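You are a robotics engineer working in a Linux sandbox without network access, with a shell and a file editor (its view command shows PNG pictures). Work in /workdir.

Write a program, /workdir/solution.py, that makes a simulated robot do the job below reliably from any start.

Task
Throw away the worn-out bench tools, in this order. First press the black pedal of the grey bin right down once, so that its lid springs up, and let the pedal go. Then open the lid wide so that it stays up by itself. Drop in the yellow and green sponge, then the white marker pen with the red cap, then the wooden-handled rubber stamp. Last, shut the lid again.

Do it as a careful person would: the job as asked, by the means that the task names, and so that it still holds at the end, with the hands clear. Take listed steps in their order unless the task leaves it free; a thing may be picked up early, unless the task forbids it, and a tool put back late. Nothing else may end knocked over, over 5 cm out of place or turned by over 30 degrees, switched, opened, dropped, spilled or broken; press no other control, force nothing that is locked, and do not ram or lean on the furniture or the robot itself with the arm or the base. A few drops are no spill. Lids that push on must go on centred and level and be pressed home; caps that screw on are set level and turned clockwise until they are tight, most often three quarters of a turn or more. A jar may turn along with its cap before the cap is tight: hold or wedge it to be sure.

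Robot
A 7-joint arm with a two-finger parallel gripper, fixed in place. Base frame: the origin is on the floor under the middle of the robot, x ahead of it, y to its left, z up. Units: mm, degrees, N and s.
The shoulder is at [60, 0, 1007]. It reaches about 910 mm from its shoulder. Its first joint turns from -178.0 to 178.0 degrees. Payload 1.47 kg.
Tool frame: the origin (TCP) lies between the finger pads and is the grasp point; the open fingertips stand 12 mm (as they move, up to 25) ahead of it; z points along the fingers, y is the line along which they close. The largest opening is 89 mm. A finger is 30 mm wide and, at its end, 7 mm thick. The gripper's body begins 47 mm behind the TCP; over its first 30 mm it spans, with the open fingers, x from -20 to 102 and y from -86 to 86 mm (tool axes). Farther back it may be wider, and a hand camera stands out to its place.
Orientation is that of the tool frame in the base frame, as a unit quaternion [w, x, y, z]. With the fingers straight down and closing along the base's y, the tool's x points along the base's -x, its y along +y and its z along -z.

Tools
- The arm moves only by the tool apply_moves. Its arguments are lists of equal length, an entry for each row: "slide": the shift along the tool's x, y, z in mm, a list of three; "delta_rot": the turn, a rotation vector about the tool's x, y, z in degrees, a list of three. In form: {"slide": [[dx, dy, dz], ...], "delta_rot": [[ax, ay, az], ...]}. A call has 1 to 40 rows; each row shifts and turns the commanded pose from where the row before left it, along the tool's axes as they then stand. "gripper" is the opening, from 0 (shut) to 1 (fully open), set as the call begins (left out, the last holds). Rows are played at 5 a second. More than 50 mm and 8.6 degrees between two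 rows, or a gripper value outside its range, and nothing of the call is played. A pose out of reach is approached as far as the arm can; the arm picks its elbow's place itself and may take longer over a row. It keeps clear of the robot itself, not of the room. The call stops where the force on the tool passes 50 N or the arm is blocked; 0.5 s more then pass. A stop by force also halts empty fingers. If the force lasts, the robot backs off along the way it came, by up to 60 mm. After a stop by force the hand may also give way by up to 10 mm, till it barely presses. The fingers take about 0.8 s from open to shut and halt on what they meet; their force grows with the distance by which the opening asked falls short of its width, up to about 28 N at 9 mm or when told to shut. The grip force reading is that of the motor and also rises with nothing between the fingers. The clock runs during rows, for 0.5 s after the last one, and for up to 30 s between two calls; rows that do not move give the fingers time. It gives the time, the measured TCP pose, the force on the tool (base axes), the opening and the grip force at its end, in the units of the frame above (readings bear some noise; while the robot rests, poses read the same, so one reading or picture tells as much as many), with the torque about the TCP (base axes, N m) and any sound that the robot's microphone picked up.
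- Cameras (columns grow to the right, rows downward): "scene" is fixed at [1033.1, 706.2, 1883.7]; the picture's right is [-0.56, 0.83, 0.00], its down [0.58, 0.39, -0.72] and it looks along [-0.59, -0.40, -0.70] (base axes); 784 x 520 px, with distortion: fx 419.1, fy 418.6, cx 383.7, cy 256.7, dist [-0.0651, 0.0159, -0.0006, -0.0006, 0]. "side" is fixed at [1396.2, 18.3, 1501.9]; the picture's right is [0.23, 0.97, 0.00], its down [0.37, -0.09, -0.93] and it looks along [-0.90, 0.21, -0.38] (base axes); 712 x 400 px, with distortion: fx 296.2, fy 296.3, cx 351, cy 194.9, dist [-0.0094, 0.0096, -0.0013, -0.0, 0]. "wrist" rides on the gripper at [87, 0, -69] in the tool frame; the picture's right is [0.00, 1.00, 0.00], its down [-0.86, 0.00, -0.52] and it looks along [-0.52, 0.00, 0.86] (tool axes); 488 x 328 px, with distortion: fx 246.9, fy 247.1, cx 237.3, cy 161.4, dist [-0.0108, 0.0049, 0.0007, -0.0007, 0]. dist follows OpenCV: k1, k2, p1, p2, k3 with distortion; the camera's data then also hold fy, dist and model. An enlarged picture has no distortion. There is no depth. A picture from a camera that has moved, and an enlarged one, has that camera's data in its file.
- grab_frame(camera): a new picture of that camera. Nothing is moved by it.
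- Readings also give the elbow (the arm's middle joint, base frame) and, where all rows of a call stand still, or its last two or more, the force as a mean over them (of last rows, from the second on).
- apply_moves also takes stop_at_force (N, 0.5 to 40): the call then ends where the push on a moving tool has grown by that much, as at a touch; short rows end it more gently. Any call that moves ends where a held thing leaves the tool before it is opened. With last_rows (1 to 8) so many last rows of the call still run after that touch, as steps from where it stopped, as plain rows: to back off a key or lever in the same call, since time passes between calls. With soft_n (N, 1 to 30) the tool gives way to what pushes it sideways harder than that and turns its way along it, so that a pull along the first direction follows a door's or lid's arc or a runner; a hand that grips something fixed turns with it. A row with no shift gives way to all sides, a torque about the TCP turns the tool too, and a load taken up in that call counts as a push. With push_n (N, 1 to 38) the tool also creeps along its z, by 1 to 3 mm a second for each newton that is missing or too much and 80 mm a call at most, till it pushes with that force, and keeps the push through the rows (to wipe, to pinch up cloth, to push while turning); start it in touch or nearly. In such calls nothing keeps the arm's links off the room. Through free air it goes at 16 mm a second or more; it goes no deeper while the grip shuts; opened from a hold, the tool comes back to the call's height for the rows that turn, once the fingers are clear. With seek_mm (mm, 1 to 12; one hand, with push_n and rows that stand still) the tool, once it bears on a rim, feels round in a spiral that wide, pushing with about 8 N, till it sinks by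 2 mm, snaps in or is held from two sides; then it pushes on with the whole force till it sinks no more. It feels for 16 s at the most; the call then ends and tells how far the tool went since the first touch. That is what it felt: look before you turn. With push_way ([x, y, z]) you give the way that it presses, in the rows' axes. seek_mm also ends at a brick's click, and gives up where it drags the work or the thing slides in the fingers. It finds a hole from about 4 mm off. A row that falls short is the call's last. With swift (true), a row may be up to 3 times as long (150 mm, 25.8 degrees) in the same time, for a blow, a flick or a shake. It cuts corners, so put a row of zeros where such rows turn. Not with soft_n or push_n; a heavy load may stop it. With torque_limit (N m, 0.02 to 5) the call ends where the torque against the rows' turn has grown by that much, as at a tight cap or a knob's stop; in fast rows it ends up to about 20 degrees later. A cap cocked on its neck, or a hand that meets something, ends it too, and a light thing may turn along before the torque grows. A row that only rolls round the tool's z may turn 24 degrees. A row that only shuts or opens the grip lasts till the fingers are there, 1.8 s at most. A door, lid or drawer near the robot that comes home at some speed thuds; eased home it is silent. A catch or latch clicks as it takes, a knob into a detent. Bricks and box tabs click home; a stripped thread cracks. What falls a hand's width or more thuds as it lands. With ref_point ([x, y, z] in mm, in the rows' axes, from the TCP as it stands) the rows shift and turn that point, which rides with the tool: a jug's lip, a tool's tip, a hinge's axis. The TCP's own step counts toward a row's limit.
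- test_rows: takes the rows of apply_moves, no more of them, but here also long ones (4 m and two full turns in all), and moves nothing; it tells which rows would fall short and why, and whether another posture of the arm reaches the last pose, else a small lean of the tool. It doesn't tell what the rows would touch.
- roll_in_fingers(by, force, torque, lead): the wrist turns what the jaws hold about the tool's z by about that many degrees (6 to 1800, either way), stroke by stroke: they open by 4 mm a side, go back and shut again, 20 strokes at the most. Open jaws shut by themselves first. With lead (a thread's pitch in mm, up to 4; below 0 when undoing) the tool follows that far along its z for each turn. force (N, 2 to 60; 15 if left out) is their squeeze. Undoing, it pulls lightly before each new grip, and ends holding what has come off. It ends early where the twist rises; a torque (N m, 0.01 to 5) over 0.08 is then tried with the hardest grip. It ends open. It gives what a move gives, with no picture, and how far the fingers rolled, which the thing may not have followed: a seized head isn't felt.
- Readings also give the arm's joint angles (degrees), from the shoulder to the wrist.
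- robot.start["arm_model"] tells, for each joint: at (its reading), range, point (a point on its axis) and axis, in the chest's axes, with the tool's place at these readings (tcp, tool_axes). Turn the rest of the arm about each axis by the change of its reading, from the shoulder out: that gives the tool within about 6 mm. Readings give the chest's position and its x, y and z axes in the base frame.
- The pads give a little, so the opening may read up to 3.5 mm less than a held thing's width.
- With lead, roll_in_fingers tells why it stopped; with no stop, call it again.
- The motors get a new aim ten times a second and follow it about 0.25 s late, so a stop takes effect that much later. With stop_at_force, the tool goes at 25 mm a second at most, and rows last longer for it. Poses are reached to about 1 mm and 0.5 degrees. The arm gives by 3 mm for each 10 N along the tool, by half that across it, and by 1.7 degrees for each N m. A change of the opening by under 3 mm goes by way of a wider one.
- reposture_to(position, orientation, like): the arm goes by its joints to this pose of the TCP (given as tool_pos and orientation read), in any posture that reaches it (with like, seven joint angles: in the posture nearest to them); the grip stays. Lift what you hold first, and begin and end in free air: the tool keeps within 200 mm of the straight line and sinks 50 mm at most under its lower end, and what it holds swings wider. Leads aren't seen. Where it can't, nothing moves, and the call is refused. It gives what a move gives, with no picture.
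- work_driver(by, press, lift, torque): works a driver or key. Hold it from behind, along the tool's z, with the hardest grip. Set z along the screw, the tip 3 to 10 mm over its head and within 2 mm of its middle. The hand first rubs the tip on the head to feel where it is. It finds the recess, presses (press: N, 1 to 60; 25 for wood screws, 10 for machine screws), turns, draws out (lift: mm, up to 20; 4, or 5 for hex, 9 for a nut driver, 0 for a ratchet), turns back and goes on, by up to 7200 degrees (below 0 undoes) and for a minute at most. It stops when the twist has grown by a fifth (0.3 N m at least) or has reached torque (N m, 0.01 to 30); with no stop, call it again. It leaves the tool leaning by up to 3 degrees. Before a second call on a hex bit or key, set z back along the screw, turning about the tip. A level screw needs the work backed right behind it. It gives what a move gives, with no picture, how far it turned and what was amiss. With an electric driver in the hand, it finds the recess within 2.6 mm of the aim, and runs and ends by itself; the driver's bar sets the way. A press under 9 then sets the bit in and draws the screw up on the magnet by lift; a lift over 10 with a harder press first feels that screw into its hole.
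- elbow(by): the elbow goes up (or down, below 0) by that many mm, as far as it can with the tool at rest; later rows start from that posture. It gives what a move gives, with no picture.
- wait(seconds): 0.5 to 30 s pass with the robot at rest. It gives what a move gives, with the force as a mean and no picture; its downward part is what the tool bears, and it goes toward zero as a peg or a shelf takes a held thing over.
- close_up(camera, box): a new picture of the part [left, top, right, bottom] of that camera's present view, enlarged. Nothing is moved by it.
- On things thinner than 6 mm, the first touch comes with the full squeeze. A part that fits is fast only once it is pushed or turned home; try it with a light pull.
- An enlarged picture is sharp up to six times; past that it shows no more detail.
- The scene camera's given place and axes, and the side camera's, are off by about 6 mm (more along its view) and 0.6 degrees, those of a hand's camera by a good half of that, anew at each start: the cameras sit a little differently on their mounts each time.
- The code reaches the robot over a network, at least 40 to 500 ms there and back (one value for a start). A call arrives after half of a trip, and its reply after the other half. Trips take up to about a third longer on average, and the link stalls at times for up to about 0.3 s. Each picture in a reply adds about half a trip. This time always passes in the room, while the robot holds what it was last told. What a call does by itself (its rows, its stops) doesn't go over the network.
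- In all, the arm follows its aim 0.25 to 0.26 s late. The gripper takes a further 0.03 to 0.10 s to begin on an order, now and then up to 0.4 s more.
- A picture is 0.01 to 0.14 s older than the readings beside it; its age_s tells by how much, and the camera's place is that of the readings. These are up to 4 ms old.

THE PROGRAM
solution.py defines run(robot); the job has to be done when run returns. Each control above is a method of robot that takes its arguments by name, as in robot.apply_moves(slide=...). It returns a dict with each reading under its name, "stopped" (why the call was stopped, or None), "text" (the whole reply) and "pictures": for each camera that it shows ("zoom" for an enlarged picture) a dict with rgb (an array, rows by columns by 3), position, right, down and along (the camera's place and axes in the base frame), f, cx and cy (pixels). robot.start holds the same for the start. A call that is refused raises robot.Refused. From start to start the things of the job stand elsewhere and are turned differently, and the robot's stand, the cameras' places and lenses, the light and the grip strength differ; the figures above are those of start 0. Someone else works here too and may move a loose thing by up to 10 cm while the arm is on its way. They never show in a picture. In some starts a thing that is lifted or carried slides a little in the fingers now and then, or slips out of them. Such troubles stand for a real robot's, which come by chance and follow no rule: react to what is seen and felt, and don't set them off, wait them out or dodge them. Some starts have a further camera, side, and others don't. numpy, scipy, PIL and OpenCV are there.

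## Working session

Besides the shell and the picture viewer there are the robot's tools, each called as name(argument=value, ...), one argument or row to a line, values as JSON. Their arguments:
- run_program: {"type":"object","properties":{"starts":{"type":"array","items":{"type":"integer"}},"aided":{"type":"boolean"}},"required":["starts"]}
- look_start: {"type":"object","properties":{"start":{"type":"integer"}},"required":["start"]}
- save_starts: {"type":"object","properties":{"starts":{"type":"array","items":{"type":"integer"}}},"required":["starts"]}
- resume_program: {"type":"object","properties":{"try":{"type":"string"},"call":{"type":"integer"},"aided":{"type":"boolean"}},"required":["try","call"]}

Start 0 reads:
time: 0.0
tool_pos: [326.8, 9.2, 1229.4]
orientation: [0.0, 0.0, 1.0, 0.0]
contact_force: [0.3, -0.3, 0.1]
moment: [0.0, -0.01, -0.01]
grip_width: 89.0
grip_force: 0.0
joint angles: [77.6, -46.0, -31.9, 98.1, -26.2, 120.5, -139.7]
elbow: [48.5, -183.4, 1246.7]
chest position: [-0.0, 0.0, 1007.1]
chest axes: [[1.0, 0.0, 0.0], [0.0, 1.0, 0.0], [0.0, 0.0, 1.0]]
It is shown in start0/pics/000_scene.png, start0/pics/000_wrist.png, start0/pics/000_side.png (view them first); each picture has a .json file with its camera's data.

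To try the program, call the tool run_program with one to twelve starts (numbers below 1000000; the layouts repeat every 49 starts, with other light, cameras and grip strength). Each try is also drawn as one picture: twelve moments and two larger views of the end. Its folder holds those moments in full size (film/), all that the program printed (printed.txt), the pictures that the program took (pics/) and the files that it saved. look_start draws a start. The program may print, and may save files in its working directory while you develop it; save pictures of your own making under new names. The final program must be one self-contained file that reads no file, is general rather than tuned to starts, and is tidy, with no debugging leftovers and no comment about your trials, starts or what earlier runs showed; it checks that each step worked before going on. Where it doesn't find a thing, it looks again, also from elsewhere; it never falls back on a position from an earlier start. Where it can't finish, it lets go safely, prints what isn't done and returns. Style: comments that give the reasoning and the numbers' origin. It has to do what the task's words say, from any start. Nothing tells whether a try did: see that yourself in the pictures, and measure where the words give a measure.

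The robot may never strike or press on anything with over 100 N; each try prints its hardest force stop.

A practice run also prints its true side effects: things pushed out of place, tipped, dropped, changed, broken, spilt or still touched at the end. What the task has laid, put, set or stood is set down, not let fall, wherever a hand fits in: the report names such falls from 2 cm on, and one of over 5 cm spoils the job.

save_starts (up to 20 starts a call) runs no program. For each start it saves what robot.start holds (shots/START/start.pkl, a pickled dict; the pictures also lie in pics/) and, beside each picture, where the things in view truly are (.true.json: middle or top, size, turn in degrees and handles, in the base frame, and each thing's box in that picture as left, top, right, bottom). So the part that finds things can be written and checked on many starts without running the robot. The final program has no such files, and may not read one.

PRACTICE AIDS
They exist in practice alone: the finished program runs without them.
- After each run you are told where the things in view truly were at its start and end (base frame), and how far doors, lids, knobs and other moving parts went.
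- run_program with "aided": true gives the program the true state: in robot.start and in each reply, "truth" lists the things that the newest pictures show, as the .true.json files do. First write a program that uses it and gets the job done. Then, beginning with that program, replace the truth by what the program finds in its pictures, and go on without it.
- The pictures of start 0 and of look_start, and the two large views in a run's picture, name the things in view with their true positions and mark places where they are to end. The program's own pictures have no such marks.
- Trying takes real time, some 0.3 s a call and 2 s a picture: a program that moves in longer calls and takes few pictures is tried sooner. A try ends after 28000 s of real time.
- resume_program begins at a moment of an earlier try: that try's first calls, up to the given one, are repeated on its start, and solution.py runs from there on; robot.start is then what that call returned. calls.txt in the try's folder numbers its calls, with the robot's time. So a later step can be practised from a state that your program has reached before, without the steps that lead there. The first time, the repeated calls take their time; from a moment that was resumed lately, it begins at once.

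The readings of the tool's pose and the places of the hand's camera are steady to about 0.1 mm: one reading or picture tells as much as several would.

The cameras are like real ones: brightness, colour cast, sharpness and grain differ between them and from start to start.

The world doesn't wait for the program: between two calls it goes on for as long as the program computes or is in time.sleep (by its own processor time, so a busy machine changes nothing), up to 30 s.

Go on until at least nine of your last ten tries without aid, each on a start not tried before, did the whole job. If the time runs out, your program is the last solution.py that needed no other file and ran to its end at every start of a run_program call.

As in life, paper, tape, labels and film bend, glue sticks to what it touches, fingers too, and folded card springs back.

```bash
cd /workdir && ls -laR . | head -50 && cat start0/pics/*.json && nproc && free -g && python3 -V && pip list 2>/dev/null | head -50
```

```text
.:
total 16
drwxr-xr-x  4 agent agent 4096 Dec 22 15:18 .
drwxr-xr-x 22 root  root  4096 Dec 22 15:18 ..
drwxr-xr-x  2 agent agent 4096 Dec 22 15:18 pics
drwxr-xr-x  3 agent agent 4096 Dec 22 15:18 start0

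./pics:
total 8
drwxr-xr-x 2 agent agent 4096 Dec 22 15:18 .
drwxr-xr-x 4 agent agent 4096 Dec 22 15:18 ..

./start0:
total 12
drwxr-xr-x 3 agent agent 4096 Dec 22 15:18 .
drwxr-xr-x 4 agent agent 4096 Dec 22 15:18 ..
drwxr-xr-x 2 agent agent 4096 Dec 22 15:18 pics

./start0/pics:
total 1072
drwxr-xr-x 2 agent agent   4096 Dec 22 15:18 .
drwxr-xr-x 3 agent agent   4096 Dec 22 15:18 ..
-rw-r--r-- 1 agent agent    276 Jan  1  1970 000_scene.json
-rw-r--r-- 1 agent agent 507359 Jan  1  1970 000_scene.png
-rw-r--r-- 1 agent agent    272 Jan  1  1970 000_side.json
-rw-r--r-- 1 agent agent 355972 Jan  1  1970 000_side.png
-rw-r--r-- 1 agent agent    271 Jan  1  1970 000_wrist.json
-rw-r--r-- 1 agent agent 211243 Jan  1  1970 000_wrist.png
{"position": [1033.1, 706.2, 1883.7], "right": [-0.5635, 0.8261, 0.0], "down": [0.577, 0.3935, -0.7157], "along": [-0.5912, -0.4032, -0.6985], "f": 419.1, "cx": 383.7, "cy": 256.7, "fy": 418.6, "dist": [-0.0651, 0.0159, -0.0006, -0.0006, 0], "model": "radial", "age_s": 0.051}{"position": [1396.2, 18.3, 1501.9], "right": [0.2295, 0.9733, 0.0], "down": [0.3679, -0.0867, -0.9258], "along": [-0.9011, 0.2125, -0.3779], "f": 296.2, "cx": 351.0, "cy": 194.9, "fy": 296.3, "dist": [-0.0094, 0.0096, -0.0013, -0.0, 0], "model": "radial", "age_s": 0.071}{"position": [240.0, 7.7, 1299.6], "right": [-0.0002, 1.0, -0.0013], "down": [0.8556, 0.0008, 0.5175], "along": [0.5175, -0.001, -0.8556], "f": 246.9, "cx": 237.3, "cy": 161.4, "fy": 247.1, "dist": [-0.0108, 0.0049, 0.0007, -0.0007, 0], "model": "radial", "age_s": 0.039}2
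               total        used        free      shared  buff/cache   available
Mem:               3           0           3           0           0           3
Swap:              0           0           0
Python 3.13.15
```

View /workdir/start0/pics/000_scene.png

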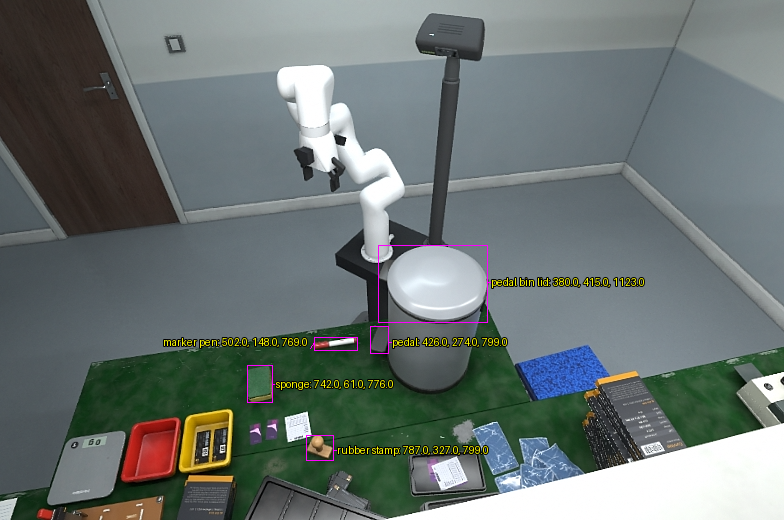

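View /workdir/start0/pics/000_wrist.png

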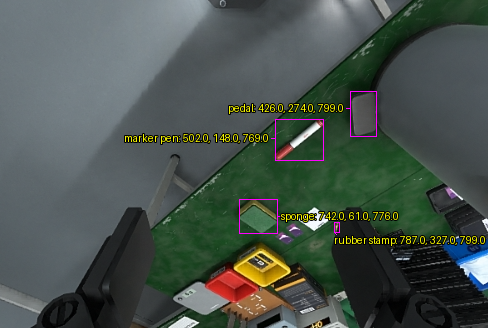

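View /workdir/start0/pics/000_side.png

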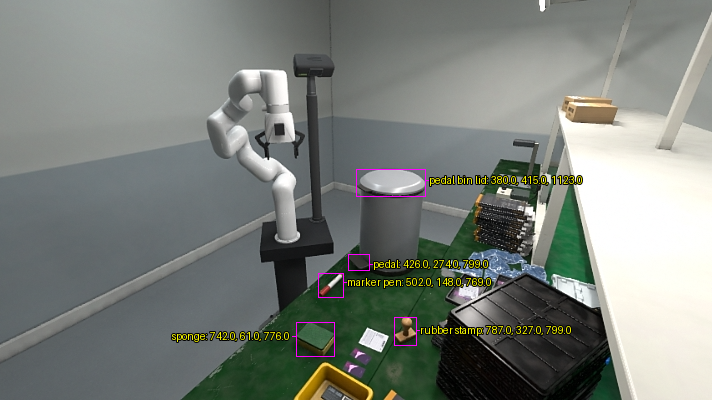

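save_starts(
  starts=[0,1,2,3,4,5,6,7,8,9,10,11,12,13,14,15,16,17,18,19],
)

```text
shots/0: start.pkl, pics/000_scene.true.json, pics/000_wrist.true.json, pics/000_side.true.json
shots/1: start.pkl, pics/000_scene.true.json, pics/000_wrist.true.json, pics/000_side.true.json
shots/2: start.pkl, pics/000_scene.true.json, pics/000_wrist.true.json, pics/000_side.true.json
shots/3: start.pkl, pics/000_scene.true.json, pics/000_wrist.true.json, pics/000_side.true.json
shots/4: start.pkl, pics/000_scene.true.json, pics/000_wrist.true.json, pics/000_side.true.json
shots/5: start.pkl, pics/000_scene.true.json, pics/000_wrist.true.json, pics/000_side.true.json
shots/6: start.pkl, pics/000_scene.true.json, pics/000_wrist.true.json, pics/000_side.true.json
shots/7: start.pkl, pics/000_scene.true.json, pics/000_wrist.true.json, pics/000_side.true.json
shots/8: start.pkl, pics/000_scene.true.json, pics/000_wrist.true.json, pics/000_side.true.json
shots/9: start.pkl, pics/000_scene.true.json, pics/000_wrist.true.json, pics/000_side.true.json
shots/10: start.pkl, pics/000_scene.true.json, pics/000_wrist.true.json, pics/000_side.true.json
shots/11: start.pkl, pics/000_scene.true.json, pics/000_wrist.true.json, pics/000_side.true.json
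shots/12: start.pkl, pics/000_scene.true.json, pics/000_wrist.true.json, pics/000_side.true.json
shots/13: start.pkl, pics/000_scene.true.json, pics/000_wrist.true.json, pics/000_side.true.json
shots/14: start.pkl, pics/000_scene.true.json, pics/000_wrist.true.json, pics/000_side.true.json
shots/15: start.pkl, pics/000_scene.true.json, pics/000_wrist.true.json, pics/000_side.true.json
shots/16: start.pkl, pics/000_scene.true.json, pics/000_wrist.true.json, pics/000_side.true.json
shots/17: start.pkl, pics/000_scene.true.json, pics/000_wrist.true.json, pics/000_side.true.json
shots/18: start.pkl, pics/000_scene.true.json, pics/000_wrist.true.json, pics/000_side.true.json
shots/19: start.pkl, pics/000_scene.true.json, pics/000_wrist.true.json, pics/000_side.true.json
```

```bash
cd /workdir && ls -R shots | head -40; cat shots/0/pics/*.true.json; python3 -c "
import numpy, scipy, cv2, PIL; print(numpy.__version__, scipy.__version__, cv2.__version__, PIL.__version__)
import pkgutil; print([m.name for m in pkgutil.iter_modules() if 'site-packages' in str(m.module_finder)])"
```

```text
shots:
0
1
10
11
12
13
14
15
16
17
18
19
2
3
4
5
6
7
8
9

shots/0:
pics
start.pkl

shots/0/pics:
000_scene.json
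000_scene.png
000_scene.true.json
000_side.json
000_side.png
000_side.true.json
000_wrist.json
000_wrist.png
000_wrist.true.json

shots/1:
pics
start.pkl
{"time_s": 0.0, "things": [{"name": "pedal", "centre": [426.0, 274.0, 799.0], "handles": [[426.0, 271.0, 804.0]], "moves": "turns", "axis": [0.95, 0.31, 0.0], "pivot": [351.0, 507.0, 796.0], "now": -0.0, "shut_open": [0.0, 6.0], "box": [370, 326, 388, 353]}, {"name": "pedal bin lid", "centre": [380.0, 415.0, 1123.0], "handles": [[422.0, 286.0, 1111.0]], "moves": "turns", "axis": [-0.95, -0.31, 0.0], "pivot": [342.0, 536.0, 1109.0], "now": -0.0, "shut_open": [0.0, 94.0], "box": [378, 245, 487, 322]}, {"name": "sponge", "centre": [742.0, 61.0, 776.0], "corners": [[795.0, 74.0, 763.0], [750.0, 114.0, 763.0], [690.0, 48.0, 789.0], [735.0, 7.0, 763.0]], "top_z": 792.0, "box": [247, 365, 272, 402]}, {"name": "marker pen", "centre": [502.0, 148.0, 769.0], "size": [135.0, 20.0, 18.0], "yaw": -45.0, "tilt": 0, "foot_top_z": [760.0, 778.0], "box": [314, 337, 357, 350]}, {"name": "rubber stamp", "centre": [787.0, 327.0, 799.0], "size": [62.0, 32.0, 78.0], "yaw": -75.0, "tilt": 0, "foot_top_z": [760.0, 838.0], "handles": [[787.0, 327.0, 821.0]], "box": [306, 435, 333, 460]}]}{"time_s": 0.0, "things": [{"name": "pedal", "centre": [426.0, 274.0, 799.0], "handles": [[426.0, 271.0, 804.0]], "moves": "turns", "axis": [0.95, 0.31, 0.0], "pivot": [351.0, 507.0, 796.0], "now": -0.0, "shut_open": [0.0, 6.0], "box": [348, 254, 369, 270]}, {"name": "pedal bin lid", "centre": [380.0, 415.0, 1123.0], "handles": [[422.0, 286.0, 1111.0]], "moves": "turns", "axis": [-0.95, -0.31, 0.0], "pivot": [342.0, 536.0, 1109.0], "now": -0.0, "shut_open": [0.0, 94.0], "box": [356, 169, 425, 196]}, {"name": "sponge", "centre": [742.0, 61.0, 776.0], "corners":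 [[795.0, 74.0, 763.0], [750.0, 114.0, 763.0], [690.0, 48.0, 789.0], [735.0, 7.0, 763.0]], "top_z": 792.0, "box": [296, 322, 334, 356]}, {"name": "marker pen", "centre": [502.0, 148.0, 769.0], "size": [135.0, 20.0, 18.0], "yaw": -45.0, "tilt": 0, "foot_top_z": [760.0, 778.0], "box": [318, 273, 343, 297]}, {"name": "rubber stamp", "centre": [787.0, 327.0, 799.0], "size": [62.0, 32.0, 78.0], "yaw": -75.0, "tilt": 0, "foot_top_z": [760.0, 838.0], "handles": [[787.0, 327.0, 821.0]], "box": [394, 317, 416, 345]}]}{"time_s": 0.0, "things": [{"name": "pedal", "centre": [426.0, 274.0, 799.0], "handles": [[426.0, 271.0, 804.0]], "moves": "turns", "axis": [0.95, 0.31, 0.0], "pivot": [351.0, 507.0, 796.0], "now": -0.0, "shut_open": [0.0, 6.0], "box": [350, 91, 376, 136]}, {"name": "pedal bin lid", "centre": [380.0, 415.0, 1123.0], "handles": [[422.0, 286.0, 1111.0]], "moves": "turns", "axis": [-0.95, -0.31, 0.0], "pivot": [342.0, 536.0, 1109.0], "now": -0.0, "shut_open": [0.0, 94.0]}, {"name": "sponge", "centre": [742.0, 61.0, 776.0], "corners": [[795.0, 74.0, 763.0], [750.0, 114.0, 763.0], [690.0, 48.0, 789.0], [735.0, 7.0, 763.0]], "top_z": 792.0, "box": [239, 199, 277, 233]}, {"name": "marker pen", "centre": [502.0, 148.0, 769.0], "size": [135.0, 20.0, 18.0], "yaw": -45.0, "tilt": 0, "foot_top_z": [760.0, 778.0], "box": [275, 119, 323, 160]}, {"name": "rubber stamp", "centre": [787.0, 327.0, 799.0], "size": [62.0, 32.0, 78.0], "yaw": -75.0, "tilt": 0, "foot_top_z": [760.0, 838.0], "handles": [[787.0, 327.0, 821.0]], "box": [334, 222, 339, 232]}]}2.3.5 1.16.1 4.12.0 12.3.0
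['OpenGL', 'PIL', 'absl', 'etils', 'fsspec', 'glfw', 'importlib_resources', 'mujoco', 'numpy', 'scipy', 'typing_extensions', 'zipp']
```

save_starts(
  starts=[20,21,22,23,24,25,26,27,28,29,30,31,32,33,34,35],
)

```text
shots/20: start.pkl, pics/000_scene.true.json, pics/000_wrist.true.json, pics/000_side.true.json
shots/21: start.pkl, pics/000_scene.true.json, pics/000_wrist.true.json, pics/000_side.true.json
shots/22: start.pkl, pics/000_scene.true.json, pics/000_wrist.true.json, pics/000_side.true.json
shots/23: start.pkl, pics/000_scene.true.json, pics/000_wrist.true.json, pics/000_side.true.json
shots/24: start.pkl, pics/000_scene.true.json, pics/000_wrist.true.json, pics/000_side.true.json
shots/25: start.pkl, pics/000_scene.true.json, pics/000_wrist.true.json, pics/000_side.true.json
shots/26: start.pkl, pics/000_scene.true.json, pics/000_wrist.true.json, pics/000_side.true.json
shots/27: start.pkl, pics/000_scene.true.json, pics/000_wrist.true.json, pics/000_side.true.json
shots/28: start.pkl, pics/000_scene.true.json, pics/000_wrist.true.json, pics/000_side.true.json
shots/29: start.pkl, pics/000_scene.true.json, pics/000_wrist.true.json, pics/000_side.true.json
shots/30: start.pkl, pics/000_scene.true.json, pics/000_wrist.true.json, pics/000_side.true.json
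shots/31: start.pkl, pics/000_scene.true.json, pics/000_wrist.true.json, pics/000_side.true.json
shots/32: start.pkl, pics/000_scene.true.json, pics/000_wrist.true.json, pics/000_side.true.json
shots/33: start.pkl, pics/000_scene.true.json, pics/000_wrist.true.json, pics/000_side.true.json
shots/34: start.pkl, pics/000_scene.true.json, pics/000_wrist.true.json, pics/000_side.true.json
shots/35: start.pkl, pics/000_scene.true.json, pics/000_wrist.true.json, pics/000_side.true.json
```

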